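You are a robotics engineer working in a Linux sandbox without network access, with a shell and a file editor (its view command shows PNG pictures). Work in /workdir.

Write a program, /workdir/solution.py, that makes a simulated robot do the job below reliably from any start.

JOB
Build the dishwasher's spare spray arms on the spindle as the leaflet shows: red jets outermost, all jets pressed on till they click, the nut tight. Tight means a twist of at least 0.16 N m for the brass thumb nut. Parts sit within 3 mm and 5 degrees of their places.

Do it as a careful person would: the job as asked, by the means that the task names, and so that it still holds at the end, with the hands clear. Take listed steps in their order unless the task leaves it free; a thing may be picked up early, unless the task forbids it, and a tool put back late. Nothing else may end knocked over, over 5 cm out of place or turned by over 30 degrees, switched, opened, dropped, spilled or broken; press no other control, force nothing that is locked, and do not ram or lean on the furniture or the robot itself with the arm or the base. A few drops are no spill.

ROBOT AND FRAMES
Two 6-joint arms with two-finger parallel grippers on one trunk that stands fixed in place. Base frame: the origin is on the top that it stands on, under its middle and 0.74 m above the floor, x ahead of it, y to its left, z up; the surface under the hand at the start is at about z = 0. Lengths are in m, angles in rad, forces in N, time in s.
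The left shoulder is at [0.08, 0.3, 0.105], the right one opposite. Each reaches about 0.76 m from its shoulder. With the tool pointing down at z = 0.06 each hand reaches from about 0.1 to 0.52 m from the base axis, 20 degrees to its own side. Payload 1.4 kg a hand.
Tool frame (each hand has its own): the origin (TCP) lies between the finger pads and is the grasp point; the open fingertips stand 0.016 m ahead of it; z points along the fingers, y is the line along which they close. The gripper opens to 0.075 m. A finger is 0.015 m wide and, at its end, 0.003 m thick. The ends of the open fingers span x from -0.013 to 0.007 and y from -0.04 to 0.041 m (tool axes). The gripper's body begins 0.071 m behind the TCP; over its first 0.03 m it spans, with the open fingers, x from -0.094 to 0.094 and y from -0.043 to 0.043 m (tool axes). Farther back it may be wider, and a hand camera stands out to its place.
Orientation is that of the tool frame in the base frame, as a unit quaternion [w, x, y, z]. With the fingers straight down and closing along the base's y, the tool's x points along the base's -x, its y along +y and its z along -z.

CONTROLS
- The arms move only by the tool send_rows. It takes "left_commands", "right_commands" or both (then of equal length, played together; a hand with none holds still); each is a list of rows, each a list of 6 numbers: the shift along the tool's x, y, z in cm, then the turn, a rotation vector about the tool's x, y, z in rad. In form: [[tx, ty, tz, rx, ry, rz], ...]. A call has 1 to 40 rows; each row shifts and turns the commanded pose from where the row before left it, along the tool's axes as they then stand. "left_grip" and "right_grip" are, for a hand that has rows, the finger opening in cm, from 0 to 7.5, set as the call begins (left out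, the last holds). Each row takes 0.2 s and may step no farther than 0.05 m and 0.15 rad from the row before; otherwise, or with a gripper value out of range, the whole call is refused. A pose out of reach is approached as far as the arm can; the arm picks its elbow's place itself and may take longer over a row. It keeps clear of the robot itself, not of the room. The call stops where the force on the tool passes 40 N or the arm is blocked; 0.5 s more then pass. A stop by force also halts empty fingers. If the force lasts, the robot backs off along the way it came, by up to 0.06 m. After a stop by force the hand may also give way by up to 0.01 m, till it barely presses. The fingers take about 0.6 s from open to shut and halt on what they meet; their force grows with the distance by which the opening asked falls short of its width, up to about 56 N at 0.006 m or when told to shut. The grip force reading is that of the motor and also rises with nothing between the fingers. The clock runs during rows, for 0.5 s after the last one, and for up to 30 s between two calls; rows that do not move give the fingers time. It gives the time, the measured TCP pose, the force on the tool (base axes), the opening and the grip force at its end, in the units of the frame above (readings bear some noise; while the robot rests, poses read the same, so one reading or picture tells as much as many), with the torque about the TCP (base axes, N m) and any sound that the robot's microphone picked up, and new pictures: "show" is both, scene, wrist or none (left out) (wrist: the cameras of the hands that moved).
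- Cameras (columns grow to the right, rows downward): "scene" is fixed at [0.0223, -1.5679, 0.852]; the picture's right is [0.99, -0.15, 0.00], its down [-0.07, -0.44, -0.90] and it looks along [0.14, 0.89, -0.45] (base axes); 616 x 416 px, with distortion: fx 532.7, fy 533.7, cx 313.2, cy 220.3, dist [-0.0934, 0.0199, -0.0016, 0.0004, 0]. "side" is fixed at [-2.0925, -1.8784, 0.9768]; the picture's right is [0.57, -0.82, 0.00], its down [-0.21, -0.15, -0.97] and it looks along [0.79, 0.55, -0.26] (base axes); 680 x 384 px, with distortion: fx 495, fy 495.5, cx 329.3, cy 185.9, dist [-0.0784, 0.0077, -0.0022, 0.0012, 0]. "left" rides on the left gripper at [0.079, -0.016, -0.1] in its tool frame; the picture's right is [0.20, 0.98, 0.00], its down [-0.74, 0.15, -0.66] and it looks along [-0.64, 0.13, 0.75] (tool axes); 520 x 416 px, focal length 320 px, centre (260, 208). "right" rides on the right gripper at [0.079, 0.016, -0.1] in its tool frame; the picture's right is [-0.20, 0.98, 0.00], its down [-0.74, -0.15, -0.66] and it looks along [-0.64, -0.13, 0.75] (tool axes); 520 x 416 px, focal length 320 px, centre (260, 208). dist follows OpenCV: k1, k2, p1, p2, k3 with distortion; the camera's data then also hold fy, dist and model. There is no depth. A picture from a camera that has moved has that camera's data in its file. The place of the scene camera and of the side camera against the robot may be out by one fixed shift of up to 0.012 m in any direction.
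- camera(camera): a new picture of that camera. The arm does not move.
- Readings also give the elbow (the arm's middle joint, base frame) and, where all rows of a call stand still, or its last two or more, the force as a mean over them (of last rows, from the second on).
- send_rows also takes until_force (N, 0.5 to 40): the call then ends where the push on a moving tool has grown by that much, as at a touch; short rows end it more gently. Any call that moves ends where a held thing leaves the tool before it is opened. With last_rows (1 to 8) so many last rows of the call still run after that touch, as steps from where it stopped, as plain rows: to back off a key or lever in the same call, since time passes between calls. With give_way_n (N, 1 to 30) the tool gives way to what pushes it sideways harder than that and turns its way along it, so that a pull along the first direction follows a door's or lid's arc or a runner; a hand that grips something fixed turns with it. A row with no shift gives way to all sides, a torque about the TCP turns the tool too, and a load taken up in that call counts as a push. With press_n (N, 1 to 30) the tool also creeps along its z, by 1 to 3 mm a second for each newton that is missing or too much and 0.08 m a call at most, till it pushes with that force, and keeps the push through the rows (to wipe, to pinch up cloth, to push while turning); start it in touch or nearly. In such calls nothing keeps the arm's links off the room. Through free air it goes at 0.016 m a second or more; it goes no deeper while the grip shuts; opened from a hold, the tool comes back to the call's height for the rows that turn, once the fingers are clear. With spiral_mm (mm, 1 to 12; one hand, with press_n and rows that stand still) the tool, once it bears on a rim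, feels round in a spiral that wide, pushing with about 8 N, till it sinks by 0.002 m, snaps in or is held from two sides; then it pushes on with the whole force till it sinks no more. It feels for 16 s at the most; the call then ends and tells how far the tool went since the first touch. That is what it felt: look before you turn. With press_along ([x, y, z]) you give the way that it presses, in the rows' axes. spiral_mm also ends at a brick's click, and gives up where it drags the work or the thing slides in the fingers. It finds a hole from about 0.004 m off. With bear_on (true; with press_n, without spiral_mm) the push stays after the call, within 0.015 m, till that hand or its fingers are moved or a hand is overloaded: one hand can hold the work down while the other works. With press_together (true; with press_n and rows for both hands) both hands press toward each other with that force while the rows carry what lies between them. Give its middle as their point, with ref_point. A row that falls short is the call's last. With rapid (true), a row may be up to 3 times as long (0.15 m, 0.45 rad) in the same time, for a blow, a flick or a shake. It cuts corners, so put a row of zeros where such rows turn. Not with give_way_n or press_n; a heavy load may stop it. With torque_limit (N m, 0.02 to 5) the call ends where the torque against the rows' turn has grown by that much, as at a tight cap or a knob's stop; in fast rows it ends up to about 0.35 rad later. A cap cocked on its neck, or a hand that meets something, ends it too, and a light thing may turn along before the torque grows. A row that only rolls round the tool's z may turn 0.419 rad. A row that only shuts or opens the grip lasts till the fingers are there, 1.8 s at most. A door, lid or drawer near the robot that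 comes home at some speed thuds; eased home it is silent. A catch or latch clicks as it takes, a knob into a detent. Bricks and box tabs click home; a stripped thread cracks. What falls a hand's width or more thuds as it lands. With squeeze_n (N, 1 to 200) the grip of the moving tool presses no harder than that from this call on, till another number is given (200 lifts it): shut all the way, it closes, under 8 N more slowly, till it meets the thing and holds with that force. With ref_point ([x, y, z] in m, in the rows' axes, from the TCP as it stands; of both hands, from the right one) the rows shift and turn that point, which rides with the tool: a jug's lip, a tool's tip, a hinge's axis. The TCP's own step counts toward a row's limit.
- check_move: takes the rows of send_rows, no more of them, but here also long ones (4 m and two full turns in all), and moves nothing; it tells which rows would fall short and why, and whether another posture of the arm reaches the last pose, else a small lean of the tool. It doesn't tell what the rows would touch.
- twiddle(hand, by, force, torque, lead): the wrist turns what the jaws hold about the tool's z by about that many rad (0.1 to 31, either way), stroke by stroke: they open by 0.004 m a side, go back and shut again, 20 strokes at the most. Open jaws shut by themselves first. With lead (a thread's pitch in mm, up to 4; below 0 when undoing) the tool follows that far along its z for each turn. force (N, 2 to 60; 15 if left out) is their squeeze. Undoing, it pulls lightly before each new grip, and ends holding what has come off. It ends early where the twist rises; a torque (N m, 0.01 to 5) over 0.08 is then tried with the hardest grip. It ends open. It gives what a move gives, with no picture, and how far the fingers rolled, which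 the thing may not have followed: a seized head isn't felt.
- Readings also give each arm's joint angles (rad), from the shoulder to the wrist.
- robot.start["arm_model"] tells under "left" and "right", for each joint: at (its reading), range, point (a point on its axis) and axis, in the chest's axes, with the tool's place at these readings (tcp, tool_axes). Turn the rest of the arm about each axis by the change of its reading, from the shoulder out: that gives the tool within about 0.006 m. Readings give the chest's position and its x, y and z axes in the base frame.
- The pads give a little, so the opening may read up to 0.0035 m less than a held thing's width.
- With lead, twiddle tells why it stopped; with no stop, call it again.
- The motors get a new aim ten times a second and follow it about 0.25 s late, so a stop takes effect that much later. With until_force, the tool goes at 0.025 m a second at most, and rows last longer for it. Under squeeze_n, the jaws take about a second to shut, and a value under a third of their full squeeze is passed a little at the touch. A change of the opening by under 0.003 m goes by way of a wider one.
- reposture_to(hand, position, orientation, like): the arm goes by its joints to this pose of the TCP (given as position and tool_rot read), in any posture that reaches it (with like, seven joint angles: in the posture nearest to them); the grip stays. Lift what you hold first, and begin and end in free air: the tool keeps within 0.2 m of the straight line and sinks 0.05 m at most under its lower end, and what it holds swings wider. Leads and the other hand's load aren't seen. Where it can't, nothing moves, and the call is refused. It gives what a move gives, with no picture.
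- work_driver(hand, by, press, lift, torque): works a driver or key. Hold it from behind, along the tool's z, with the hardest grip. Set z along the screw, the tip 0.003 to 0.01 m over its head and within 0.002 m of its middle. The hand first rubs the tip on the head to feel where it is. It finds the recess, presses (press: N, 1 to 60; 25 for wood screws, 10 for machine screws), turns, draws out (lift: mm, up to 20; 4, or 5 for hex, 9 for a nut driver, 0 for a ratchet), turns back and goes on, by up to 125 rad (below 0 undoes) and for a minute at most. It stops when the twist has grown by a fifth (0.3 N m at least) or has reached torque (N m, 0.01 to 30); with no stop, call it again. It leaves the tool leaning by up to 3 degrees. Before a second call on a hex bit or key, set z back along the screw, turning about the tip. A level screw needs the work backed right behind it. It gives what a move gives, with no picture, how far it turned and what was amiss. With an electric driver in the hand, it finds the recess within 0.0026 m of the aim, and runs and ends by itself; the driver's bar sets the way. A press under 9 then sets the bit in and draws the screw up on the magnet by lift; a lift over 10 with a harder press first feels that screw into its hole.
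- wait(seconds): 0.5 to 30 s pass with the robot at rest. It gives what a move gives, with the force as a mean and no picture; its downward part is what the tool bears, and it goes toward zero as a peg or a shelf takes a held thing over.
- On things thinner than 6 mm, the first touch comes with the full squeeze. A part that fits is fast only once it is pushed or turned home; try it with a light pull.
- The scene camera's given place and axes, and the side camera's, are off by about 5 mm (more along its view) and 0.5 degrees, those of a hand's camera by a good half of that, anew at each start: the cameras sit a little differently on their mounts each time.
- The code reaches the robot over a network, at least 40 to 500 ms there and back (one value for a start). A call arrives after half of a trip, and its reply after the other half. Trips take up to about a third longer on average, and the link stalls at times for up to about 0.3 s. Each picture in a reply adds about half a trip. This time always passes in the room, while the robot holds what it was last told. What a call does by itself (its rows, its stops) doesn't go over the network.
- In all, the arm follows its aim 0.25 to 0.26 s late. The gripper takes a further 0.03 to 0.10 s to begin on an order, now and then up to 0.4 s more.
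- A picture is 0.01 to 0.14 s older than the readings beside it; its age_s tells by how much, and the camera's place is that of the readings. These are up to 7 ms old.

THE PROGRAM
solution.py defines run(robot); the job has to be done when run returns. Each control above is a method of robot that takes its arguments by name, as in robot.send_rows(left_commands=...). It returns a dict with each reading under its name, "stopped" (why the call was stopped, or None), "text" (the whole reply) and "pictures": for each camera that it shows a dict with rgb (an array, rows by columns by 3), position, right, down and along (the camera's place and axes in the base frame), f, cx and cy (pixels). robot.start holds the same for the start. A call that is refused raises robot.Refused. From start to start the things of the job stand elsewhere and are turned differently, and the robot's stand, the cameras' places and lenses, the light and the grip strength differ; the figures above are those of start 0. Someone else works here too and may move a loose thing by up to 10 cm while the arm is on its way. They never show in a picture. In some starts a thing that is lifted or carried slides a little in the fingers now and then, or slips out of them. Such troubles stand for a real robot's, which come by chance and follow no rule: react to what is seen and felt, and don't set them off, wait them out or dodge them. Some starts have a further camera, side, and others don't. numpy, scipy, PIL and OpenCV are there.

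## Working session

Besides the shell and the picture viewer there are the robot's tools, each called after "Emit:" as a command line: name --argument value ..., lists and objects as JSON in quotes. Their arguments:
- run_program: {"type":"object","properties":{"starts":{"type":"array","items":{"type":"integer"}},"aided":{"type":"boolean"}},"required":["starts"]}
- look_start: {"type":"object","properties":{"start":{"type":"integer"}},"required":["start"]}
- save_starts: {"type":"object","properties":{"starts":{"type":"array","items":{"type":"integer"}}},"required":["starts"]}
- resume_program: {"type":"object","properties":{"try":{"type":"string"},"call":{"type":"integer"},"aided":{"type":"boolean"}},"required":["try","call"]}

Start 0 reads:
clock: 0.0
left_position: [0.3977, 0.2944, 0.116]
left_tool_rot: [-0.004, -0.002, 1.0, -0.005]
left_contact_force: [-0.4, -0.6, -0.2]
left_wrist_torque: [-0.01, -0.02, -0.01]
left_width: 0.075
left_gripper_force: 0.1
left_joint angles: [0.009, 0.438, 0.0, 1.328, 1.386, 1.559, 0.012]
left_elbow: [0.1916, 0.2998, 0.3421]
right_position: [0.3984, -0.2947, 0.1226]
right_tool_rot: [-0.009, 0.003, 1.0, 0.005]
right_contact_force: [0.8, 0.9, -0.7]
right_wrist_torque: [0.04, -0.01, 0.0]
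right_width: 0.075
right_gripper_force: 0.1
right_joint angles: [0.009, 0.45, 0.0, 1.283, 1.426, 1.56, 0.016]
right_elbow: [0.1933, -0.3008, 0.3405]
chest position: [0.0002, -0.0, 0.105]
chest axes: [[1.0, 0.0, 0.0], [0.0, 1.0, 0.0], [0.0, 0.0, 1.0]]
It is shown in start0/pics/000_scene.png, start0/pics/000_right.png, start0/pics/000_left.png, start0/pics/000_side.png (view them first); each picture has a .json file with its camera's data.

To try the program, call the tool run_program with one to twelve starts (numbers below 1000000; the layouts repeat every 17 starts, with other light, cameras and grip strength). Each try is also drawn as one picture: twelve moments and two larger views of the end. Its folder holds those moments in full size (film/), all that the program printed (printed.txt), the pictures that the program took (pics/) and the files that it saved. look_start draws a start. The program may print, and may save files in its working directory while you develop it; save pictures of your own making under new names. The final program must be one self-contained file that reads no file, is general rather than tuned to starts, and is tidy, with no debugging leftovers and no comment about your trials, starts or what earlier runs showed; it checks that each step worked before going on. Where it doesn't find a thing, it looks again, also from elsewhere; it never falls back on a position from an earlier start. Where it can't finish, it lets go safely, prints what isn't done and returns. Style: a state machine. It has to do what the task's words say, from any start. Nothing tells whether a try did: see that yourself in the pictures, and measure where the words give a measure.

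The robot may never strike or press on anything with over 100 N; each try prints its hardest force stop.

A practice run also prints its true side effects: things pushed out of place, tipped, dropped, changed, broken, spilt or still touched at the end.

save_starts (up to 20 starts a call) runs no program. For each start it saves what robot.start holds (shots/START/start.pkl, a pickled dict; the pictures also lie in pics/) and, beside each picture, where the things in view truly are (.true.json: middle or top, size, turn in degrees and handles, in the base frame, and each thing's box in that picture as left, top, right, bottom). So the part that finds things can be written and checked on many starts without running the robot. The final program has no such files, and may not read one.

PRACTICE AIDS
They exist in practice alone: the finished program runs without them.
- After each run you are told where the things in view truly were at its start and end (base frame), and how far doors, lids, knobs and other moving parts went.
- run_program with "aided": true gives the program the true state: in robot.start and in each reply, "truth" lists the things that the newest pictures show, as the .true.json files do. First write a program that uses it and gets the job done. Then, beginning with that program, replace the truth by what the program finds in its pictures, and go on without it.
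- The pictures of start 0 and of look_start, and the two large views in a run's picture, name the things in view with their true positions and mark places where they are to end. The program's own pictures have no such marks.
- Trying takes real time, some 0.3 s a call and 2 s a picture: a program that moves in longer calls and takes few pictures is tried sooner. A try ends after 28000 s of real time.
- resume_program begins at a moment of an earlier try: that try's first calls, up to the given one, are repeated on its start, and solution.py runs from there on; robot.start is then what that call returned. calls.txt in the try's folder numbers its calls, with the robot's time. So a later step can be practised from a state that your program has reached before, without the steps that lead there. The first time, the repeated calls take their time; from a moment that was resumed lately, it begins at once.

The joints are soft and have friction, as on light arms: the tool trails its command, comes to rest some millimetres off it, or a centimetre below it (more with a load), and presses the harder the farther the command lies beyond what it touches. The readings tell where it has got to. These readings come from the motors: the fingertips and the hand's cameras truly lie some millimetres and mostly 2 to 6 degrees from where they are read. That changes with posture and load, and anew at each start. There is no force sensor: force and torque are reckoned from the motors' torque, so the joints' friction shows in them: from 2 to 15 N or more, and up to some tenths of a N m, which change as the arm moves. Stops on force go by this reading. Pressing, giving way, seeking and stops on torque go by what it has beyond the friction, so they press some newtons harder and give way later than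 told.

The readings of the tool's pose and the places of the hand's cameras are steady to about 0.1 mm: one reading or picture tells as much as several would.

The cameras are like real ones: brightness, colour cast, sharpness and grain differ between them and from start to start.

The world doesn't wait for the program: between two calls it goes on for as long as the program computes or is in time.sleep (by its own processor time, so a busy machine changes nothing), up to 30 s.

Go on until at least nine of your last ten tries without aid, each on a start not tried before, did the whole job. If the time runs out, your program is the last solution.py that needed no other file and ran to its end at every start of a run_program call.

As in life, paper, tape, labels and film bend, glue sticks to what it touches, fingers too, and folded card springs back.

```bash
cd /workdir; ls -laR . | head -50; nproc; free -g; python3 -c "import numpy, scipy, cv2, PIL; print(numpy.__version__, scipy.__version__, cv2.__version__, PIL.__version__)"; python3 --version; for f in start0/pics/*.json; do echo $f; cat $f; echo; done
```

```text
.:
total 16
drwxr-xr-x  4 agent agent 4096 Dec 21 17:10 .
drwxr-xr-x 22 root  root  4096 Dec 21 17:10 ..
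drwxr-xr-x  2 agent agent 4096 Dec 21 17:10 pics
drwxr-xr-x  3 agent agent 4096 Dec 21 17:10 start0

./pics:
total 8
drwxr-xr-x 2 agent agent 4096 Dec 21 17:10 .
drwxr-xr-x 4 agent agent 4096 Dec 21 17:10 ..

./start0:
total 12
drwxr-xr-x 3 agent agent 4096 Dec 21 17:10 .
drwxr-xr-x 4 agent agent 4096 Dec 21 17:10 ..
drwxr-xr-x 2 agent agent 4096 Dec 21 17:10 pics

./start0/pics:
total 1224
drwxr-xr-x 2 agent agent   4096 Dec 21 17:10 .
drwxr-xr-x 3 agent agent   4096 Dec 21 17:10 ..
-rw-r--r-- 1 agent agent    198 Jan  1  1970 000_left.json
-rw-r--r-- 1 agent agent 274586 Jan  1  1970 000_left.png
-rw-r--r-- 1 agent agent    200 Jan  1  1970 000_right.json
-rw-r--r-- 1 agent agent 256547 Jan  1  1970 000_right.png
-rw-r--r-- 1 agent agent    276 Jan  1  1970 000_scene.json
-rw-r--r-- 1 agent agent 360567 Jan  1  1970 000_scene.png
-rw-r--r-- 1 agent agent    279 Jan  1  1970 000_side.json
-rw-r--r-- 1 agent agent 323603 Jan  1  1970 000_side.png
2
               total        used        free      shared  buff/cache   available
Mem:               3           0           3           0           0           3
Swap:              0           0           0
2.3.5 1.16.1 4.12.0 12.3.0
Python 3.13.15
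start0/pics/000_left.json
{"position": [0.3198, 0.2782, 0.217], "right": [-0.2065, 0.9784, -0.0094], "down": [0.7447, 0.1633, 0.6472], "along": [0.6347, 0.1266, -0.7623], "f": 319.7, "cx": 260.0, "cy": 208.0, "age_s": 0.032}
start0/pics/000_right.json
{"position": [0.3223, -0.2782, 0.2242], "right": [0.2098, 0.9777, 0.0056], "down": [0.7496, -0.1645, 0.6412], "along": [0.6278, -0.1302, -0.7675], "f": 319.7, "cx": 260.0, "cy": 208.0, "age_s": 0.033}
start0/pics/000_scene.json
{"position": [0.0223, -1.5679, 0.852], "right": [0.9883, -0.1523, 0.0], "down": [-0.0678, -0.4399, -0.8955], "along": [0.1364, 0.885, -0.4451], "f": 532.7, "cx": 313.2, "cy": 220.3, "fy": 533.7, "dist": [-0.0934, 0.0199, -0.0016, 0.0004, 0], "model": "radial", "age_s": 0.058}
start0/pics/000_side.json
{"position": [-2.0925, -1.8784, 0.9768], "right": [0.5743, -0.8187, 0.0], "down": [-0.2113, -0.1482, -0.9661], "along": [0.7909, 0.5548, -0.2581], "f": 495.0, "cx": 329.3, "cy": 185.9, "fy": 495.5, "dist": [-0.0784, 0.0077, -0.0022, 0.0012, 0], "model": "radial", "age_s": 0.081}
```

View /workdir/start0/pics/000_scene.png

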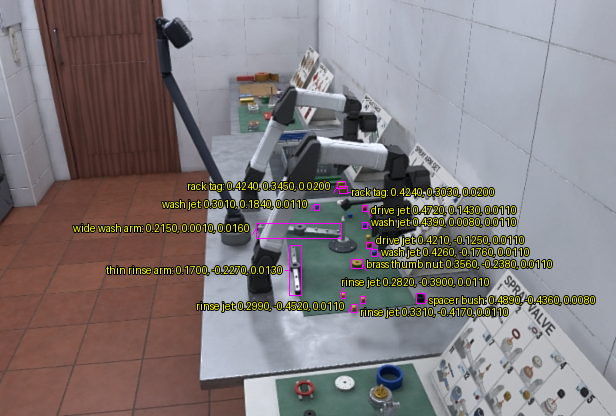

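View /workdir/start0/pics/000_right.png

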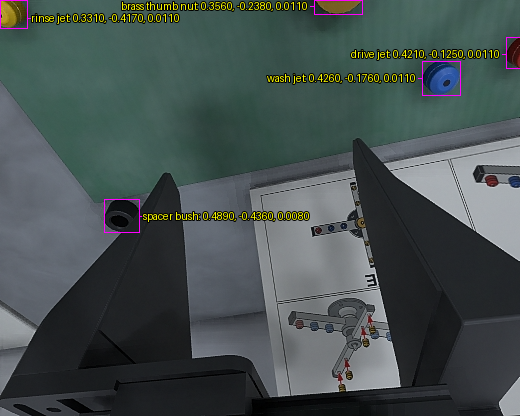

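View /workdir/start0/pics/000_left.png

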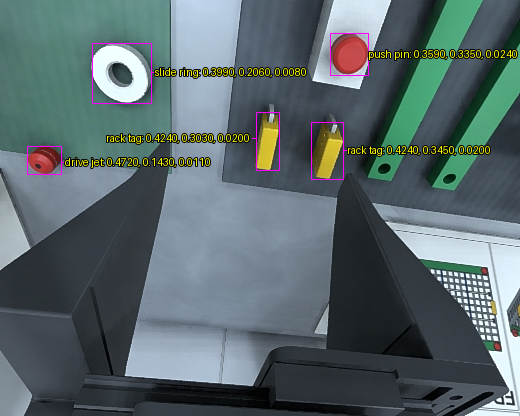

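View /workdir/start0/pics/000_side.png

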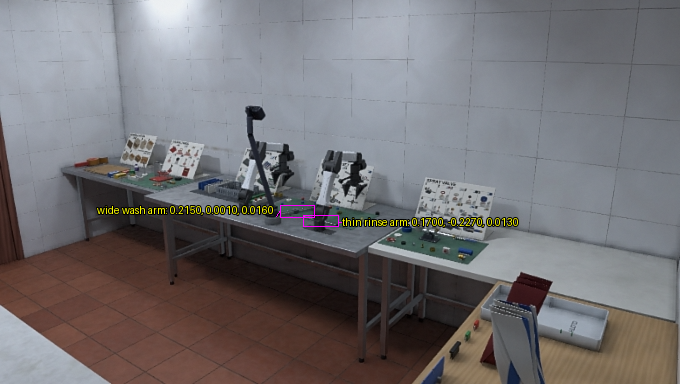

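Emit:
save_starts --starts '[0,1,2,3,4,5,6,7,8,9,10,11,12,13,14,15,16]'

```text
shots/0: start.pkl, pics/000_scene.true.json, pics/000_right.true.json, pics/000_left.true.json, pics/000_side.true.json
shots/1: start.pkl, pics/000_scene.true.json, pics/000_right.true.json, pics/000_left.true.json, pics/000_side.true.json
shots/2: start.pkl, pics/000_scene.true.json, pics/000_right.true.json, pics/000_left.true.json, pics/000_side.true.json
shots/3: start.pkl, pics/000_scene.true.json, pics/000_right.true.json, pics/000_left.true.json, pics/000_side.true.json
shots/4: start.pkl, pics/000_scene.true.json, pics/000_right.true.json, pics/000_left.true.json, pics/000_side.true.json
shots/5: start.pkl, pics/000_scene.true.json, pics/000_right.true.json, pics/000_left.true.json, pics/000_side.true.json
shots/6: start.pkl, pics/000_scene.true.json, pics/000_right.true.json, pics/000_left.true.json, pics/000_side.true.json
shots/7: start.pkl, pics/000_scene.true.json, pics/000_right.true.json, pics/000_left.true.json, pics/000_side.true.json
shots/8: start.pkl, pics/000_scene.true.json, pics/000_right.true.json, pics/000_left.true.json, pics/000_side.true.json
shots/9: start.pkl, pics/000_scene.true.json, pics/000_right.true.json, pics/000_left.true.json, pics/000_side.true.json
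shots/10: start.pkl, pics/000_scene.true.json, pics/000_right.true.json, pics/000_left.true.json, pics/000_side.true.json
shots/11: start.pkl, pics/000_scene.true.json, pics/000_right.true.json, pics/000_left.true.json, pics/000_side.true.json
shots/12: start.pkl, pics/000_scene.true.json, pics/000_right.true.json, pics/000_left.true.json, pics/000_side.true.json
shots/13: start.pkl, pics/000_scene.true.json, pics/000_right.true.json, pics/000_left.true.json, pics/000_side.true.json
shots/14: start.pkl, pics/000_scene.true.json, pics/000_right.true.json, pics/000_left.true.json, pics/000_side.true.json
shots/15: start.pkl, pics/000_scene.true.json, pics/000_right.true.json, pics/000_left.true.json, pics/000_side.true.json
shots/16: start.pkl, pics/000_scene.true.json, pics/000_right.true.json, pics/000_left.true.json, pics/000_side.true.json
```

Emit:
look_start --start 1

```text
clock: 0.0
left_position: [0.3976, 0.2944, 0.117]
left_tool_rot: [-0.005, -0.001, 1.0, -0.005]
left_contact_force: [0.5, 0.4, -0.4]
left_wrist_torque: [-0.02, -0.01, 0.01]
left_width: 0.0748
left_gripper_force: 0.1
left_joint angles: [0.01, 0.44, 0.0, 1.321, 1.391, 1.56, 0.012]
left_elbow: [0.1906, 0.3, 0.3436]
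right_position: [0.3997, -0.2911, 0.1233]
right_tool_rot: [-0.004, 0.003, 1.0, 0.01]
right_contact_force: [-0.1, 0.5, -0.3]
right_wrist_torque: [0.11, -0.05, -0.07]
right_width: 0.0751
right_gripper_force: 0.1
right_joint angles: [0.014, 0.447, 0.0, 1.285, 1.417, 1.552, 0.019]
right_elbow: [0.1918, -0.3027, 0.3441]
chest position: [-0.0001, 0.0, 0.105]
chest axes: [[1.0, 0.0, 0.0], [0.0, 1.0, 0.0], [0.0, 0.0, 1.0]]
pictures: runs/002_start1/pics/000_scene.png, runs/002_start1/pics/000_right.png, runs/002_start1/pics/000_left.png, runs/002_start1/pics/000_side.png
```

```bash
cd /workdir; ls -R shots/0 runs; for f in shots/0/pics/*.true.json; do echo $f; cat $f; echo; done; python3 -c "
import pickle
d=pickle.load(open('shots/0/start.pkl','rb'))
for k,v in d.items():
    if k=='pictures':
        for c,p in v.items(): print(c,{a:(b.shape if a=='rgb' else b) for a,b in p.items()})
    else: print(k,repr(v))
"
```

```text
runs:
002_start1

runs/002_start1:
pics

runs/002_start1/pics:
000_left.json
000_left.png
000_right.json
000_right.png
000_scene.json
000_scene.png
000_side.json
000_side.png

shots/0:
pics
start.pkl

shots/0/pics:
000_left.json
000_left.png
000_left.true.json
000_right.json
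000_right.png
000_right.true.json
000_scene.json
000_scene.png
000_scene.true.json
000_side.json
000_side.png
000_side.true.json
shots/0/pics/000_left.true.json
{"time_s": 0.0, "things": [{"name": "slide ring", "centre": [0.399, 0.206, 0.008], "size": [0.034, 0.034, 0.009], "yaw": -128.0, "tilt": 0, "foot_top_z": [0.003, 0.012], "box": [92, 43, 151, 103]}, {"name": "wide wash arm", "centre": [0.215, 0.001, 0.016], "size": [0.304, 0.044, 0.026], "yaw": 159.0, "tilt": 0, "foot_top_z": [0.003, 0.029]}, {"name": "spacer bush", "centre": [0.489, -0.436, 0.008], "size": [0.026, 0.026, 0.016], "yaw": 86.0, "tilt": 0, "foot_top_z": [0.0, 0.016]}, {"name": "thin rinse arm", "centre": [0.17, -0.227, 0.013], "size": [0.264, 0.032, 0.02], "yaw": -94.0, "tilt": 0, "foot_top_z": [0.003, 0.023]}, {"name": "brass thumb nut", "centre": [0.356, -0.238, 0.011], "size": [0.032, 0.032, 0.015], "yaw": 13.0, "tilt": 0, "foot_top_z": [0.003, 0.018]}, {"name": "wash jet", "centre": [0.301, 0.184, 0.011], "size": [0.018, 0.018, 0.015], "yaw": 164.0, "tilt": 0, "foot_top_z": [0.003, 0.018]}, {"name": "wash jet", "centre": [0.439, 0.008, 0.011], "size": [0.018, 0.018, 0.015], "yaw": -169.0, "tilt": 0, "foot_top_z": [0.003, 0.018]}, {"name": "wash jet", "centre": [0.426, -0.176, 0.011], "size": [0.018, 0.018, 0.015], "yaw": 172.0, "tilt": 0, "foot_top_z": [0.003, 0.018]}, {"name": "drive jet", "centre": [0.472, 0.143, 0.011], "size": [0.018, 0.018, 0.015], "yaw": 143.0, "tilt": 0, "foot_top_z": [0.003, 0.018], "box": [27, 146, 61, 174]}, {"name": "drive jet", "centre": [0.421, -0.125, 0.011], "size": [0.018, 0.018, 0.015], "yaw": -151.0, "tilt": 0, "foot_top_z": [0.003, 0.018]}, {"name": "rinse jet", "centre": [0.299, -0.452, 0.011], "size": [0.014, 0.014, 0.015], "yaw": 18.0, "tilt": 0, "foot_top_z":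 [0.003, 0.018]}, {"name": "rinse jet", "centre": [0.331, -0.417, 0.011], "size": [0.014, 0.014, 0.015], "yaw": 180.0, "tilt": 0, "foot_top_z": [0.003, 0.018]}, {"name": "rinse jet", "centre": [0.282, -0.39, 0.011], "size": [0.014, 0.014, 0.015], "yaw": -10.0, "tilt": 0, "foot_top_z": [0.003, 0.018]}, {"name": "rack tag", "centre": [0.424, 0.303, 0.02], "size": [0.01, 0.03, 0.025], "yaw": -90.0, "tilt": 0, "foot_top_z": [0.007, 0.032], "box": [256, 112, 279, 170]}, {"name": "push pin", "centre": [0.359, 0.335, 0.024], "size": [0.018, 0.018, 0.037], "yaw": -90.0, "tilt": 0, "foot_top_z": [0.005, 0.042], "box": [330, 33, 368, 75]}, {"name": "rack tag", "centre": [0.424, 0.345, 0.02], "size": [0.01, 0.03, 0.025], "yaw": -90.0, "tilt": 0, "foot_top_z": [0.007, 0.032], "box": [311, 122, 343, 179]}]}
shots/0/pics/000_right.true.json
{"time_s": 0.0, "things": [{"name": "slide ring", "centre": [0.399, 0.206, 0.008], "size": [0.034, 0.034, 0.009], "yaw": -128.0, "tilt": 0, "foot_top_z": [0.003, 0.012]}, {"name": "wide wash arm", "centre": [0.215, 0.001, 0.016], "size": [0.304, 0.044, 0.026], "yaw": 159.0, "tilt": 0, "foot_top_z": [0.003, 0.029]}, {"name": "spacer bush", "centre": [0.489, -0.436, 0.008], "size": [0.026, 0.026, 0.016], "yaw": 86.0, "tilt": 0, "foot_top_z": [0.0, 0.016], "box": [104, 199, 139, 232]}, {"name": "thin rinse arm", "centre": [0.17, -0.227, 0.013], "size": [0.264, 0.032, 0.02], "yaw": -94.0, "tilt": 0, "foot_top_z": [0.003, 0.023]}, {"name": "brass thumb nut", "centre": [0.356, -0.238, 0.011], "size": [0.032, 0.032, 0.015], "yaw": 13.0, "tilt": 0, "foot_top_z": [0.003, 0.018], "box": [314, 0, 362, 14]}, {"name": "wash jet", "centre": [0.301, 0.184, 0.011], "size": [0.018, 0.018, 0.015], "yaw": 164.0, "tilt": 0, "foot_top_z": [0.003, 0.018]}, {"name": "wash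 jet", "centre": [0.439, 0.008, 0.011], "size": [0.018, 0.018, 0.015], "yaw": -169.0, "tilt": 0, "foot_top_z": [0.003, 0.018]}, {"name": "wash jet", "centre": [0.426, -0.176, 0.011], "size": [0.018, 0.018, 0.015], "yaw": 172.0, "tilt": 0, "foot_top_z": [0.003, 0.018], "box": [422, 61, 460, 95]}, {"name": "drive jet", "centre": [0.472, 0.143, 0.011], "size": [0.018, 0.018, 0.015], "yaw": 143.0, "tilt": 0, "foot_top_z": [0.003, 0.018]}, {"name": "drive jet", "centre": [0.421, -0.125, 0.011], "size": [0.018, 0.018, 0.015], "yaw": -151.0, "tilt": 0, "foot_top_z": [0.003, 0.018], "box": [506, 37, 520, 68]}, {"name": "rinse jet", "centre": [0.299, -0.452, 0.011], "size": [0.014, 0.014, 0.015], "yaw": 18.0, "tilt": 0, "foot_top_z": [0.003, 0.018]}, {"name": "rinse jet", "centre": [0.331, -0.417, 0.011], "size": [0.014, 0.014, 0.015], "yaw": 180.0, "tilt": 0, "foot_top_z": [0.003, 0.018], "box": [0, 0, 27, 28]}, {"name": "rinse jet", "centre": [0.282, -0.39, 0.011], "size": [0.014, 0.014, 0.015], "yaw": -10.0, "tilt": 0, "foot_top_z": [0.003, 0.018]}, {"name": "rack tag", "centre": [0.424, 0.303, 0.02], "size": [0.01, 0.03, 0.025], "yaw": -90.0, "tilt": 0, "foot_top_z": [0.007, 0.032]}, {"name": "push pin", "centre": [0.359, 0.335, 0.024], "size": [0.018, 0.018, 0.037], "yaw": -90.0, "tilt": 0, "foot_top_z": [0.005, 0.042]}, {"name": "rack tag", "centre": [0.424, 0.345, 0.02], "size": [0.01, 0.03, 0.025], "yaw": -90.0, "tilt": 0, "foot_top_z": [0.007, 0.032]}]}
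shots/0/pics/000_scene.true.json
{"time_s": 0.0, "things": [{"name": "slide ring", "centre": [0.399, 0.206, 0.008], "size": [0.034, 0.034, 0.009], "yaw": -128.0, "tilt": 0, "foot_top_z": [0.003, 0.012]}, {"name": "wide wash arm", "centre": [0.215, 0.001, 0.016], "size": [0.304, 0.044, 0.026], "yaw": 159.0, "tilt": 0, "foot_top_z": [0.003, 0.029], "box": [256, 223, 341, 238]}, {"name": "spacer bush", "centre": [0.489, -0.436, 0.008], "size": [0.026, 0.026, 0.016], "yaw": 86.0, "tilt": 0, "foot_top_z": [0.0, 0.016], "box": [416, 293, 425, 303]}, {"name": "thin rinse arm", "centre": [0.17, -0.227, 0.013], "size": [0.264, 0.032, 0.02], "yaw": -94.0, "tilt": 0, "foot_top_z": [0.003, 0.023], "box": [289, 245, 301, 295]}, {"name": "brass thumb nut", "centre": [0.356, -0.238, 0.011], "size": [0.032, 0.032, 0.015], "yaw": 13.0, "tilt": 0, "foot_top_z": [0.003, 0.018], "box": [351, 259, 362, 268]}, {"name": "wash jet", "centre": [0.301, 0.184, 0.011], "size": [0.018, 0.018, 0.015], "yaw": 164.0, "tilt": 0, "foot_top_z": [0.003, 0.018], "box": [314, 204, 319, 210]}, {"name": "wash jet", "centre": [0.439, 0.008, 0.011], "size": [0.018, 0.018, 0.015], "yaw": -169.0, "tilt": 0, "foot_top_z": [0.003, 0.018], "box": [362, 222, 367, 228]}, {"name": "wash jet", "centre": [0.426, -0.176, 0.011], "size": [0.018, 0.018, 0.015], "yaw": 172.0, "tilt": 0, "foot_top_z": [0.003, 0.018], "box": [371, 249, 377, 256]}, {"name": "drive jet", "centre": [0.472, 0.143, 0.011], "size": [0.018, 0.018, 0.015], "yaw": 143.0, "tilt": 0, "foot_top_z": [0.003, 0.018], "box": [362, 205, 367, 211]}, {"name": "drive jet", "centre": [0.421, -0.125, 0.011], "size": [0.018, 0.018, 0.015], "yaw": -151.0, "tilt": 0, "foot_top_z": [0.003, 0.018], "box": [366, 242, 372, 248]}, {"name": "rinse jet", "centre": [0.299, -0.452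, 0.011], "size": [0.014, 0.014, 0.015], "yaw": 18.0, "tilt": 0, "foot_top_z": [0.003, 0.018], "box": [351, 304, 357, 312]}, {"name": "rinse jet", "centre": [0.331, -0.417, 0.011], "size": [0.014, 0.014, 0.015], "yaw": 180.0, "tilt": 0, "foot_top_z": [0.003, 0.018], "box": [360, 296, 365, 303]}, {"name": "rinse jet", "centre": [0.282, -0.39, 0.011], "size": [0.014, 0.014, 0.015], "yaw": -10.0, "tilt": 0, "foot_top_z": [0.003, 0.018], "box": [341, 292, 345, 298]}, {"name": "rack tag", "centre": [0.424, 0.303, 0.02], "size": [0.01, 0.03, 0.025], "yaw": -90.0, "tilt": 0, "foot_top_z": [0.007, 0.032], "box": [339, 186, 347, 193]}, {"name": "push pin", "centre": [0.359, 0.335, 0.024], "size": [0.018, 0.018, 0.037], "yaw": -90.0, "tilt": 0, "foot_top_z": [0.005, 0.042]}, {"name": "rack tag", "centre": [0.424, 0.345, 0.02], "size": [0.01, 0.03, 0.025], "yaw": -90.0, "tilt": 0, "foot_top_z": [0.007, 0.032], "box": [337, 181, 345, 188]}]}
shots/0/pics/000_side.true.json
{"time_s": 0.0, "things": [{"name": "slide ring", "centre": [0.399, 0.206, 0.008], "size": [0.034, 0.034, 0.009], "yaw": -128.0, "tilt": 0, "foot_top_z": [0.003, 0.012]}, {"name": "wide wash arm", "centre": [0.215, 0.001, 0.016], "size": [0.304, 0.044, 0.026], "yaw": 159.0, "tilt": 0, "foot_top_z": [0.003, 0.029], "box": [280, 205, 314, 217]}, {"name": "spacer bush", "centre": [0.489, -0.436, 0.008], "size": [0.026, 0.026, 0.016], "yaw": 86.0, "tilt": 0, "foot_top_z": [0.0, 0.016]}, {"name": "thin rinse arm", "centre": [0.17, -0.227, 0.013], "size": [0.264, 0.032, 0.02], "yaw": -94.0, "tilt": 0, "foot_top_z": [0.003, 0.023], "box": [303, 215, 338, 226]}, {"name": "brass thumb nut", "centre": [0.356, -0.238, 0.011], "size": [0.032, 0.032, 0.015], "yaw": 13.0, "tilt": 0, "foot_top_z": [0.003, 0.018]}, {"name": "wash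 jet", "centre": [0.301, 0.184, 0.011], "size": [0.018, 0.018, 0.015], "yaw": 164.0, "tilt": 0, "foot_top_z": [0.003, 0.018]}, {"name": "wash jet", "centre": [0.439, 0.008, 0.011], "size": [0.018, 0.018, 0.015], "yaw": -169.0, "tilt": 0, "foot_top_z": [0.003, 0.018]}, {"name": "wash jet", "centre": [0.426, -0.176, 0.011], "size": [0.018, 0.018, 0.015], "yaw": 172.0, "tilt": 0, "foot_top_z": [0.003, 0.018]}, {"name": "drive jet", "centre": [0.472, 0.143, 0.011], "size": [0.018, 0.018, 0.015], "yaw": 143.0, "tilt": 0, "foot_top_z": [0.003, 0.018]}, {"name": "drive jet", "centre": [0.421, -0.125, 0.011], "size": [0.018, 0.018, 0.015], "yaw": -151.0, "tilt": 0, "foot_top_z": [0.003, 0.018]}, {"name": "rinse jet", "centre": [0.299, -0.452, 0.011], "size": [0.014, 0.014, 0.015], "yaw": 18.0, "tilt": 0, "foot_top_z": [0.003, 0.018]}, {"name": "rinse jet", "centre": [0.331, -0.417, 0.011], "size": [0.014, 0.014, 0.015], "yaw": 180.0, "tilt": 0, "foot_top_z": [0.003, 0.018]}, {"name": "rinse jet", "centre": [0.282, -0.39, 0.011], "size": [0.014, 0.014, 0.015], "yaw": -10.0, "tilt": 0, "foot_top_z": [0.003, 0.018]}, {"name": "rack tag", "centre": [0.424, 0.303, 0.02], "size": [0.01, 0.03, 0.025], "yaw": -90.0, "tilt": 0, "foot_top_z": [0.007, 0.032]}, {"name": "push pin", "centre": [0.359, 0.335, 0.024], "size": [0.018, 0.018, 0.037], "yaw": -90.0, "tilt": 0, "foot_top_z": [0.005, 0.042]}, {"name": "rack tag", "centre": [0.424, 0.345, 0.02], "size": [0.01, 0.03, 0.025], "yaw": -90.0, "tilt": 0, "foot_top_z": [0.007, 0.032]}]}
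stopped None
text 'clock: 0.0\nleft_position: [0.3977, 0.2944, 0.116]\nleft_tool_rot: [-0.004, -0.002, 1.0, -0.005]\nleft_contact_force: [-0.4, -0.6, -0.2]\nleft_wrist_torque: [-0.01, -0.02, -0.01]\nleft_width: 0.075\nleft_gripper_force: 0.1\nleft_joint angles: [0.009, 0.438, 0.0, 1.328, 1.386, 1.559, 0.012]\nleft_elbow: [0.1916, 0.2998, 0.3421]\nright_position: [0.3984, -0.2947, 0.1226]\nright_tool_rot: [-0.009, 0.003, 1.0, 0.005]\nright_contact_force: [0.8, 0.9, -0.7]\nright_wrist_torque: [0.04, -0.01, 0.0]\nright_width: 0.075\nright_gripper_force: 0.1\nright_joint angles: [0.009, 0.45, 0.0, 1.283, 1.426, 1.56, 0.016]\nright_elbow: [0.1933, -0.3008, 0.3405]\nchest position: [0.0002, -0.0, 0.105]\nchest axes: [[1.0, 0.0, 0.0], [0.0, 1.0, 0.0], [0.0, 0.0, 1.0]]'
clock 0.0
left_position [0.3977, 0.2944, 0.116]
left_tool_rot [-0.004, -0.002, 1.0, -0.005]
left_contact_force [-0.4, -0.6, -0.2]
left_wrist_torque [-0.01, -0.02, -0.01]
left_width 0.075
left_gripper_force 0.1
left_joint angles [0.009, 0.438, 0.0, 1.328, 1.386, 1.559, 0.012]
left_elbow [0.1916, 0.2998, 0.3421]
right_position [0.3984, -0.2947, 0.1226]
right_tool_rot [-0.009, 0.003, 1.0, 0.005]
right_contact_force [0.8, 0.9, -0.7]
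right_wrist_torque [0.04, -0.01, 0.0]
right_width 0.075
right_gripper_force 0.1
right_joint angles [0.009, 0.45, 0.0, 1.283, 1.426, 1.56, 0.016]
right_elbow [0.1933, -0.3008, 0.3405]
chest position [0.0002, -0.0, 0.105]
chest axes [[1.0, 0.0, 0.0], [0.0, 1.0, 0.0], [0.0, 0.0, 1.0]]
scene {'position': array([ 0.0223, -1.5679,  0.852 ]), 'right': array([ 0.9883, -0.1523,  0.    ]), 'down': array([-0.0678, -0.4399, -0.8955]), 'along': array([ 0.1364,  0.885 , -0.4451]), 'f': 532.7, 'cx': 313.2, 'cy': 220.3, 'fy': 533.7, 'dist': array([-0.0934,  0.0199, -0.0016,  0.0004,  0.    ]), 'model': 'radial', 'age_s': 0.058, 'rgb': (416, 616, 3)}
right {'position': array([ 0.3223, -0.2782,  0.2242]), 'right': array([0.2098, 0.9777, 0.0056]), 'down': array([ 0.7496, -0.1645,  0.6412]), 'along': array([ 0.6278, -0.1302, -0.7675]), 'f': 319.7, 'cx': 260.0, 'cy': 208.0, 'age_s': 0.033, 'rgb': (416, 520, 3)}
left {'position': array([0.3198, 0.2782, 0.217 ]), 'right': array([-0.2065,  0.9784, -0.0094]), 'down': array([0.7447, 0.1633, 0.6472]), 'along': array([ 0.6347,  0.1266, -0.7623]), 'f': 319.7, 'cx': 260.0, 'cy': 208.0, 'age_s': 0.032, 'rgb': (416, 520, 3)}
side {'position': array([-2.0925, -1.8784,  0.9768]), 'right': array([ 0.5743, -0.8187,  0.    ]), 'down': array([-0.2113, -0.1482, -0.9661]), 'along': array([ 0.7909,  0.5548, -0.2581]), 'f': 495.0, 'cx': 329.3, 'cy': 185.9, 'fy': 495.5, 'dist': array([-0.0784,  0.0077, -0.0022,  0.0012,  0.    ]), 'model': 'radial', 'age_s': 0.081, 'rgb': (384, 680, 3)}
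arm_model {'left': {'at': [0.00942, 0.43755, 0.0, 1.3275, 1.38614, 1.55945, 0.01309], 'range': [[-2.58309, 3.01942], [-1.53589, 2.05949], [0.0, 0.0], [0.03491, 3.05433], [-1.53589, 1.53589], [0.03491, 3.10669], [-2.05949, 2.05949]], 'point': [[0.06, 0.3, -0.0409], [0.08, 0.2998, 0.0], [0.08, 0.2998, 0.0], [0.1918, 0.2987, 0.2392], [0.4438, 0.2964, 0.2508], [0.4826, 0.296, 0.1764], [0.4428, 0.296, 0.1415]], 'axis': [[0.0, 0.0, -1.0], [0.0094, 1.0, 0.0], [0.0, 0.0, 0.0], [0.0094, 1.0, 0.0], [0.0094, 1.0, 0.0], [0.9999, -0.0094, -0.0094], [0.0095, 0.0113, 0.9999]], 'slides': [False, False, False, False, False, False, False], 'tcp': [0.3975, 0.2944, 0.0109], 'tool_axes': [[-0.9999, -0.0037, 0.0096], [-0.0038, 0.9999, -0.0113], [-0.0095, -0.0113, -0.9999]]}, 'right': {'at': [0.0082, 0.45082, 0.0, 1.28264, 1.42576, 1.56015, 0.01501], 'range': [[-2.58309, 3.01942], [-1.53589, 2.05949], [0.0, 0.0], [0.03491, 3.05433], [-1.53589, 1.53589], [0.03491, 3.10669], [-2.05949, 2.05949]], 'point': [[0.06, -0.3, -0.0409], [0.08, -0.2998, 0.0], [0.08, -0.2998, 0.0], [0.195, -0.2989, 0.2377], [0.4465, -0.2968, 0.2572], [0.4847, -0.2965, 0.1825], [0.4446, -0.2964, 0.1479]], 'axis': [[0.0, 0.0, 1.0], [-0.0083, 1.0, 0.0], [0.0, 0.0, 0.0], [-0.0083, 1.0, 0.0], [-0.0083, 1.0, 0.0], [-0.9998, -0.0083, 0.0178], [-0.0178, 0.0105, -0.9998]], 'slides': [False, False, False, False, False, False, False], 'tcp': [0.3982, -0.2948, 0.0177], 'tool_axes': [[-0.9998, 0.0068, 0.0179], [0.007, 0.9999, 0.0104], [-0.0178, 0.0105, -0.9998]]}}
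```

View /workdir/runs/002_start1/pics/000_scene.png

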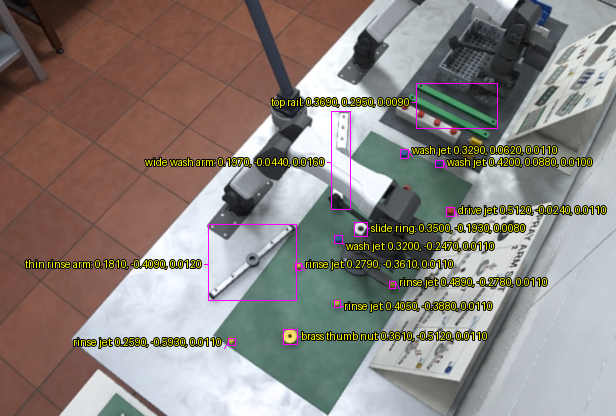

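```bash
cd /workdir; mkdir -p dev; cat > dev/mont.py <<'E'
import sys, numpy as np
from PIL import Image, ImageDraw
def mont(paths, cols, out, scale=1.0, labels=None):
    ims=[Image.open(p).convert('RGB') if isinstance(p,str) else Image.fromarray(p) for p in paths]
    ims=[i.resize((int(i.width*scale),int(i.height*scale)),Image.LANCZOS) for i in ims]
    w=max(i.width for i in ims); h=max(i.height for i in ims)
    rows=(len(ims)+cols-1)//cols
    M=Image.new('RGB',(w*cols,h*rows))
    for k,i in enumerate(ims):
        d=ImageDraw.Draw(i)
        d.text((3,3),str(labels[k]) if labels else (paths[k][-34:] if isinstance(paths[k],str) else str(k)),fill=(255,255,0))
        M.paste(i,((k%cols)*w,(k//cols)*h))
    M.save(out)
if __name__=='__main__':
    mont(sys.argv[4:],int(sys.argv[2]),sys.argv[1],float(sys.argv[3]))
E
python3 dev/mont.py pics/m1.png 3 1 shots/{0,1,2,3,4,5,6,7,8}/pics/000_scene.png
python3 dev/mont.py pics/m2.png 3 1 shots/{9,10,11,12,13,14,15,16}/pics/000_scene.png
python3 - <<'E'
import json,glob,pickle
for s in range(17):
    d=pickle.load(open(f'shots/{s}/start.pkl','rb'))
    t=json.load(open(f'shots/{s}/pics/000_scene.true.json'))['things']
    print(s,'scene',d['pictures']['scene']['position'],d['pictures']['scene']['rgb'].shape,d['pictures']['scene']['f'],'side',d['pictures'].get('side',{}).get('position'), d['pictures']['left']['f'], d['pictures']['left']['rgb'].shape, d['left_position'], d['right_position'])
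    print('   ','; '.join(f"{x['name']} {x['centre'][0]:.2f},{x['centre'][1]:.2f}"+(f" y{x['yaw']:.0f} {x['size']}" if 'arm' in x['name'] else '')+(f" T{x['tilt']}" if x['tilt'] else '') for x in t))
E
```

```text
0 scene [ 0.0223 -1.5679  0.852 ] (416, 616, 3) 532.7 side [-2.0925 -1.8784  0.9768] 319.7 (416, 520, 3) [0.3977, 0.2944, 0.116] [0.3984, -0.2947, 0.1226]
    slide ring 0.40,0.21; wide wash arm 0.21,0.00 y159 [0.304, 0.044, 0.026]; spacer bush 0.49,-0.44; thin rinse arm 0.17,-0.23 y-94 [0.264, 0.032, 0.02]; brass thumb nut 0.36,-0.24; wash jet 0.30,0.18; wash jet 0.44,0.01; wash jet 0.43,-0.18; drive jet 0.47,0.14; drive jet 0.42,-0.12; rinse jet 0.30,-0.45; rinse jet 0.33,-0.42; rinse jet 0.28,-0.39; rack tag 0.42,0.30; push pin 0.36,0.34; rack tag 0.42,0.34
1 scene [ 0.5722 -0.7594  1.1755] (416, 616, 3) 532.7 side [-0.1555 -1.5135  0.4051] 319.7 (416, 520, 3) [0.3976, 0.2944, 0.117] [0.3997, -0.2911, 0.1233]
    slide ring 0.35,-0.19; wide wash arm 0.20,-0.04 y119 [0.304, 0.044, 0.026] T2; spacer bush 0.50,-0.19; thin rinse arm 0.18,-0.41 y-102 [0.264, 0.032, 0.02] T2; brass thumb nut 0.36,-0.51; wash jet 0.33,0.06; wash jet 0.32,-0.25; wash jet 0.40,-0.12; wash jet 0.42,0.09 T19; drive jet 0.39,-0.03; drive jet 0.51,-0.02; rinse jet 0.28,-0.36; rinse jet 0.41,-0.39; rinse jet 0.49,-0.28; rinse jet 0.26,-0.59; top rail 0.37,0.29
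2 scene [-1.4363 -1.5424  0.7879] (416, 616, 3) 532.7 side [ 0.38   -0.9699  0.5138] 319.7 (416, 520, 3) [0.3976, 0.2943, 0.1141] [0.3988, -0.2946, 0.1218]
    slide ring 0.37,0.25; wide wash arm 0.45,0.43 y173 [0.304, 0.044, 0.026]; spacer bush 0.43,-0.23; thin rinse arm 0.20,-0.09 y96 [0.264, 0.032, 0.02] T5; brass thumb nut 0.33,-0.23; wash jet 0.40,0.20; wash jet 0.36,0.14; wash jet 0.31,0.05; drive jet 0.35,0.20; drive jet 0.44,0.15; rinse jet 0.46,-0.27; rinse jet 0.25,0.08; rinse jet 0.51,0.10; rack tag 0.47,0.50; rubber bumper 0.37,-0.53; push pin 0.36,0.54
3 scene [-0.0846 -0.0047  0.6162] (416, 616, 3) 291.2 side [ 0.4823 -1.0171  0.5147] 319.7 (416, 520, 3) [0.3975, 0.2943, 0.1146] [0.3987, -0.2938, 0.1223]
    slide ring 0.44,0.28; wide wash arm 0.25,0.12 y97 [0.304, 0.044, 0.026]; spacer bush 0.37,-0.24; thin rinse arm 0.41,-0.42 y3 [0.264, 0.032, 0.02]; brass thumb nut 0.30,-0.17; wash jet 0.37,0.27; wash jet 0.11,-0.06; wash jet 0.35,-0.18; wash jet 0.07,0.05; drive jet 0.33,0.19; drive jet 0.47,0.21; rinse jet 0.20,-0.19; rinse jet 0.11,-0.21; rinse jet 0.16,0.07 T19; rinse jet 0.46,-0.04; rack tag 0.42,0.35
4 scene [ 0.1054 -1.051   0.63  ] (416, 616, 3) 532.7 side [-0.6276 -0.8275  1.488 ] 319.7 (416, 520, 3) [0.3972, 0.2948, 0.1176] [0.398, -0.2942, 0.1236]
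    slide ring 0.33,0.38; wide wash arm 0.26,0.21 y-89 [0.304, 0.044, 0.026]; spacer bush 0.28,-0.05; thin rinse arm 0.21,-0.20 y-179 [0.264, 0.032, 0.02] T1; brass thumb nut 0.42,-0.13; wash jet 0.38,0.10; wash jet 0.35,-0.01; wash jet 0.30,0.03; wash jet 0.41,0.37; drive jet 0.42,0.23; drive jet 0.45,-0.06; rinse jet 0.49,0.05; rinse jet 0.34,-0.26; rinse jet 0.36,0.15; rinse jet 0.38,-0.07; rack tag 0.47,0.45
5 scene [ 0.1865 -1.1708  0.5447] (416, 616, 3) 532.7 side [-1.5218 -1.2181  0.9109] 319.7 (416, 520, 3) [0.3979, 0.2941, 0.1144] [0.398, -0.2943, 0.1218]
    slide ring 0.21,0.15; wide wash arm 0.34,0.28 y-176 [0.304, 0.044, 0.026]; thin rinse arm 0.23,-0.11 y-101 [0.264, 0.032, 0.02]; brass thumb nut 0.30,-0.29; wash jet 0.34,0.09; wash jet 0.46,-0.20; wash jet 0.35,0.14; wash jet 0.38,-0.01; drive jet 0.43,0.09; drive jet 0.30,0.06; rinse jet 0.34,-0.03; rinse jet 0.35,-0.11; rinse jet 0.32,-0.18; rinse jet 0.32,-0.43; push pin 0.41,0.39; push pin 0.36,0.39
6 scene [ 0.5071 -1.2181  0.4173] (416, 616, 3) 532.7 side [-0.2335 -1.9316  0.4773] 319.7 (416, 520, 3) [0.3976, 0.2946, 0.1167] [0.3987, -0.2925, 0.1233]
    slide ring 0.33,0.08; wide wash arm 0.26,-0.04 y87 [0.304, 0.044, 0.026]; spacer bush 0.51,-0.25; thin rinse arm 0.17,-0.49 y-111 [0.264, 0.032, 0.02] T2; brass thumb nut 0.55,-0.56; wash jet 0.10,-0.11; wash jet 0.16,-0.20; wash jet 0.29,-0.30; wash jet 0.54,0.05; drive jet 0.43,-0.01; drive jet 0.46,-0.22; rinse jet 0.29,-0.38; rinse jet 0.43,-0.59; rinse jet 0.41,-0.51; rinse jet 0.20,-0.33; top rail 0.37,0.29
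7 scene [-0.1278 -1.2034  0.4807] (416, 616, 3) 532.7 side [-1.5088 -0.6696  1.5778] 319.7 (416, 520, 3) [0.3983, 0.2941, 0.1049] [0.3975, -0.2954, 0.1226]
    slide ring 0.10,0.15; wide wash arm 0.27,0.21 y-91 [0.304, 0.044, 0.026]; spacer bush 0.45,0.04; thin rinse arm 0.18,-0.18 y83 [0.264, 0.032, 0.02]; brass thumb nut 0.35,-0.18; wash jet 0.35,0.40; wash jet 0.41,0.39; wash jet 0.47,0.22; wash jet 0.41,0.32; drive jet 0.37,0.19; drive jet 0.16,0.21; rinse jet 0.42,-0.09; rinse jet 0.38,-0.01; rinse jet 0.49,-0.08; rinse jet 0.36,0.10; rack tag 0.47,0.45
8 scene [-0.0383 -1.3783  0.4173] (416, 616, 3) 432.7 side [-0.9288 -1.8805  0.4763] 319.7 (416, 520, 3) [0.3976, 0.2936, 0.1148] [0.3978, -0.2949, 0.1223]
    slide ring 0.50,-0.01; wide wash arm 0.18,0.00 y-66 [0.304, 0.044, 0.026] T2; spacer bush 0.36,-0.26; thin rinse arm 0.25,-0.36 y91 [0.264, 0.032, 0.02]; brass thumb nut 0.40,-0.34; wash jet 0.45,-0.21; wash jet 0.43,-0.26; wash jet 0.47,-0.16; wash jet 0.30,-0.15; drive jet 0.38,-0.01; rinse jet 0.37,-0.40; rinse jet 0.21,-0.41 T15; rinse jet 0.35,-0.50; push pin 0.41,0.28; push pin 0.36,0.28; rack tag 0.47,0.29
9 scene [-0.083  -0.0017  0.6176] (416, 616, 3) 359.2 side [ 0.5291 -0.6733  1.2011] 319.7 (416, 520, 3) [0.398, 0.2948, 0.117] [0.3983, -0.2952, 0.123]
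    slide ring 0.45,0.26; wide wash arm 0.14,0.07 y-96 [0.304, 0.044, 0.026]; spacer bush 0.50,-0.37; thin rinse arm 0.51,-0.31 y-177 [0.264, 0.032, 0.02]; brass thumb nut 0.30,-0.05; wash jet 0.32,0.09; wash jet 0.51,0.08; wash jet 0.53,0.22 T18; wash jet 0.51,-0.08; drive jet 0.38,0.01; drive jet 0.50,-0.13; rinse jet 0.37,-0.24; rinse jet 0.34,-0.17; rinse jet 0.23,-0.30; rinse jet 0.17,-0.26; push pin 0.41,0.39
10 scene [ 0.2647 -1.2521  0.3683] (416, 616, 3) 498.2 side [-0.5884 -1.5354  0.3698] 319.7 (416, 520, 3) [0.3988, 0.2942, 0.1141] [0.3984, -0.2952, 0.1217]
    slide ring 0.39,0.09; wide wash arm 0.18,0.03 y127 [0.304, 0.044, 0.026] T1; spacer bush 0.46,-0.16; thin rinse arm 0.25,-0.25 y-170 [0.264, 0.032, 0.02]; brass thumb nut 0.33,-0.50; wash jet 0.47,-0.02; wash jet 0.50,-0.25; wash jet 0.37,-0.04; drive jet 0.42,-0.23; drive jet 0.49,0.16; rinse jet 0.33,-0.18; rinse jet 0.44,-0.30; rinse jet 0.27,-0.48; rinse jet 0.40,-0.49; push pin 0.41,0.28; push pin 0.36,0.28
11 scene [-0.6529 -1.367   1.1521] (416, 616, 3) 532.7 side [-1.1543 -1.5218  0.7841] 319.7 (416, 520, 3) [0.3975, 0.2942, 0.1211] [0.399, -0.294, 0.1275]
    slide ring 0.45,-0.12; wide wash arm 0.18,-0.12 y-163 [0.304, 0.044, 0.026] T1; spacer bush 0.34,-0.32; thin rinse arm 0.18,-0.48 y62 [0.264, 0.032, 0.02] T2; brass thumb nut 0.49,-0.53; wash jet 0.39,-0.16; wash jet 0.46,-0.28; drive jet 0.47,-0.19; rinse jet 0.38,-0.45; rinse jet 0.40,-0.37; top rail 0.37,0.29; top rail 0.37,0.24; push pin 0.41,0.18; rack tag 0.47,0.20; rack tag 0.47,0.15; shot glass rack 0.37,0.47
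12 scene [-0.2179 -0.8036  1.381 ] (416, 616, 3) 532.7 side [ 0.0022 -1.1293  0.4435] 319.7 (416, 520, 3) [0.3976, 0.2942, 0.1143] [0.3977, -0.2951, 0.1217]
    slide ring 0.38,0.48; wide wash arm 0.17,0.17 y-83 [0.304, 0.044, 0.026]; spacer bush 0.50,-0.03; thin rinse arm 0.44,-0.05 y88 [0.264, 0.032, 0.02]; brass thumb nut 0.34,0.21; wash jet 0.39,0.26; wash jet 0.32,0.16; wash jet 0.37,0.06; wash jet 0.42,0.37; drive jet 0.48,0.40; drive jet 0.48,0.32; rinse jet 0.29,-0.01; rinse jet 0.35,-0.03; rinse jet 0.46,0.17; rubber bumper 0.37,-0.47; spray face 0.27,-0.47
13 scene [-0.22   -0.873   1.2993] (416, 616, 3) 532.7 side [-1.501  -1.2189  0.6214] 319.7 (416, 520, 3) [0.397, 0.2941, 0.1066] [0.3981, -0.2954, 0.121]
    slide ring 0.37,0.33; wide wash arm 0.13,0.12 y3 [0.304, 0.044, 0.026] T1; thin rinse arm 0.15,-0.09 y2 [0.264, 0.032, 0.02] T1; brass thumb nut 0.26,-0.02; wash jet 0.41,0.09; wash jet 0.49,0.23; wash jet 0.50,0.27; wash jet 0.41,0.27; drive jet 0.31,0.05; drive jet 0.34,0.19; rinse jet 0.48,-0.27 T20; rinse jet 0.31,-0.23; rinse jet 0.10,-0.14; rack tag 0.42,0.40; push pin 0.36,0.43; rack tag 0.42,0.45
14 scene [ 0.4812 -0.9645  0.6764] (416, 616, 3) 480.6 side [-0.313  -1.3395  0.6799] 319.7 (416, 520, 3) [0.3952, 0.295, 0.1163] [0.3987, -0.2955, 0.1222]
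    wide wash arm 0.24,0.11 y2 [0.304, 0.044, 0.026]; spacer bush 0.15,-0.15; thin rinse arm 0.37,-0.12 y-176 [0.264, 0.032, 0.02]; brass thumb nut 0.33,-0.22; wash jet 0.36,0.01; wash jet 0.23,-0.18; wash jet 0.20,0.21; wash jet 0.42,0.23; drive jet 0.27,0.19; drive jet 0.31,0.03; rinse jet 0.55,-0.29; rinse jet 0.26,-0.25; rinse jet 0.50,-0.20; rinse jet 0.50,-0.43; push pin 0.41,0.39; push pin 0.36,0.39
15 scene [-1.6325 -0.9245  1.2352] (416, 616, 3) 532.7 side [-0.0886 -1.6107  0.433 ] 319.7 (416, 520, 3) [0.3973, 0.294, 0.1147] [0.3978, -0.2945, 0.1221]
    slide ring 0.38,0.20; wide wash arm 0.18,0.20 y-77 [0.304, 0.044, 0.026]; spacer bush 0.21,0.01; thin rinse arm 0.13,-0.13 y-21 [0.264, 0.032, 0.02] T1; brass thumb nut 0.39,-0.24; wash jet 0.37,0.39; wash jet 0.42,0.06; wash jet 0.49,0.34; drive jet 0.38,0.25; drive jet 0.36,0.43; rinse jet 0.63,-0.17; rack tag 0.42,0.50; rubber bumper 0.32,-0.53; spray arm set leaflet 0.59,0.09 y-90 [0.42, 0.193, 0.265]; spray face 0.22,-0.52; top rail 0.32,0.59
16 scene [ 0.6236 -0.1645  1.4097] (416, 616, 3) 532.7 side [-0.613  -0.8841  1.4135] 319.7 (416, 520, 3) [0.3973, 0.2939, 0.1068] [0.3978, -0.2946, 0.1218]
    slide ring 0.46,0.02; wide wash arm 0.16,0.24 y97 [0.304, 0.044, 0.026]; spacer bush 0.34,-0.22; thin rinse arm 0.18,-0.15 y-87 [0.264, 0.032, 0.02]; brass thumb nut 0.28,-0.04; wash jet 0.42,0.23; wash jet 0.44,0.08; wash jet 0.28,0.10; wash jet 0.24,0.28; drive jet 0.28,0.19; drive jet 0.43,-0.04; rinse jet 0.33,-0.03; rinse jet 0.48,-0.17; rinse jet 0.31,-0.11; rinse jet 0.39,-0.05; rack tag 0.47,0.45
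```

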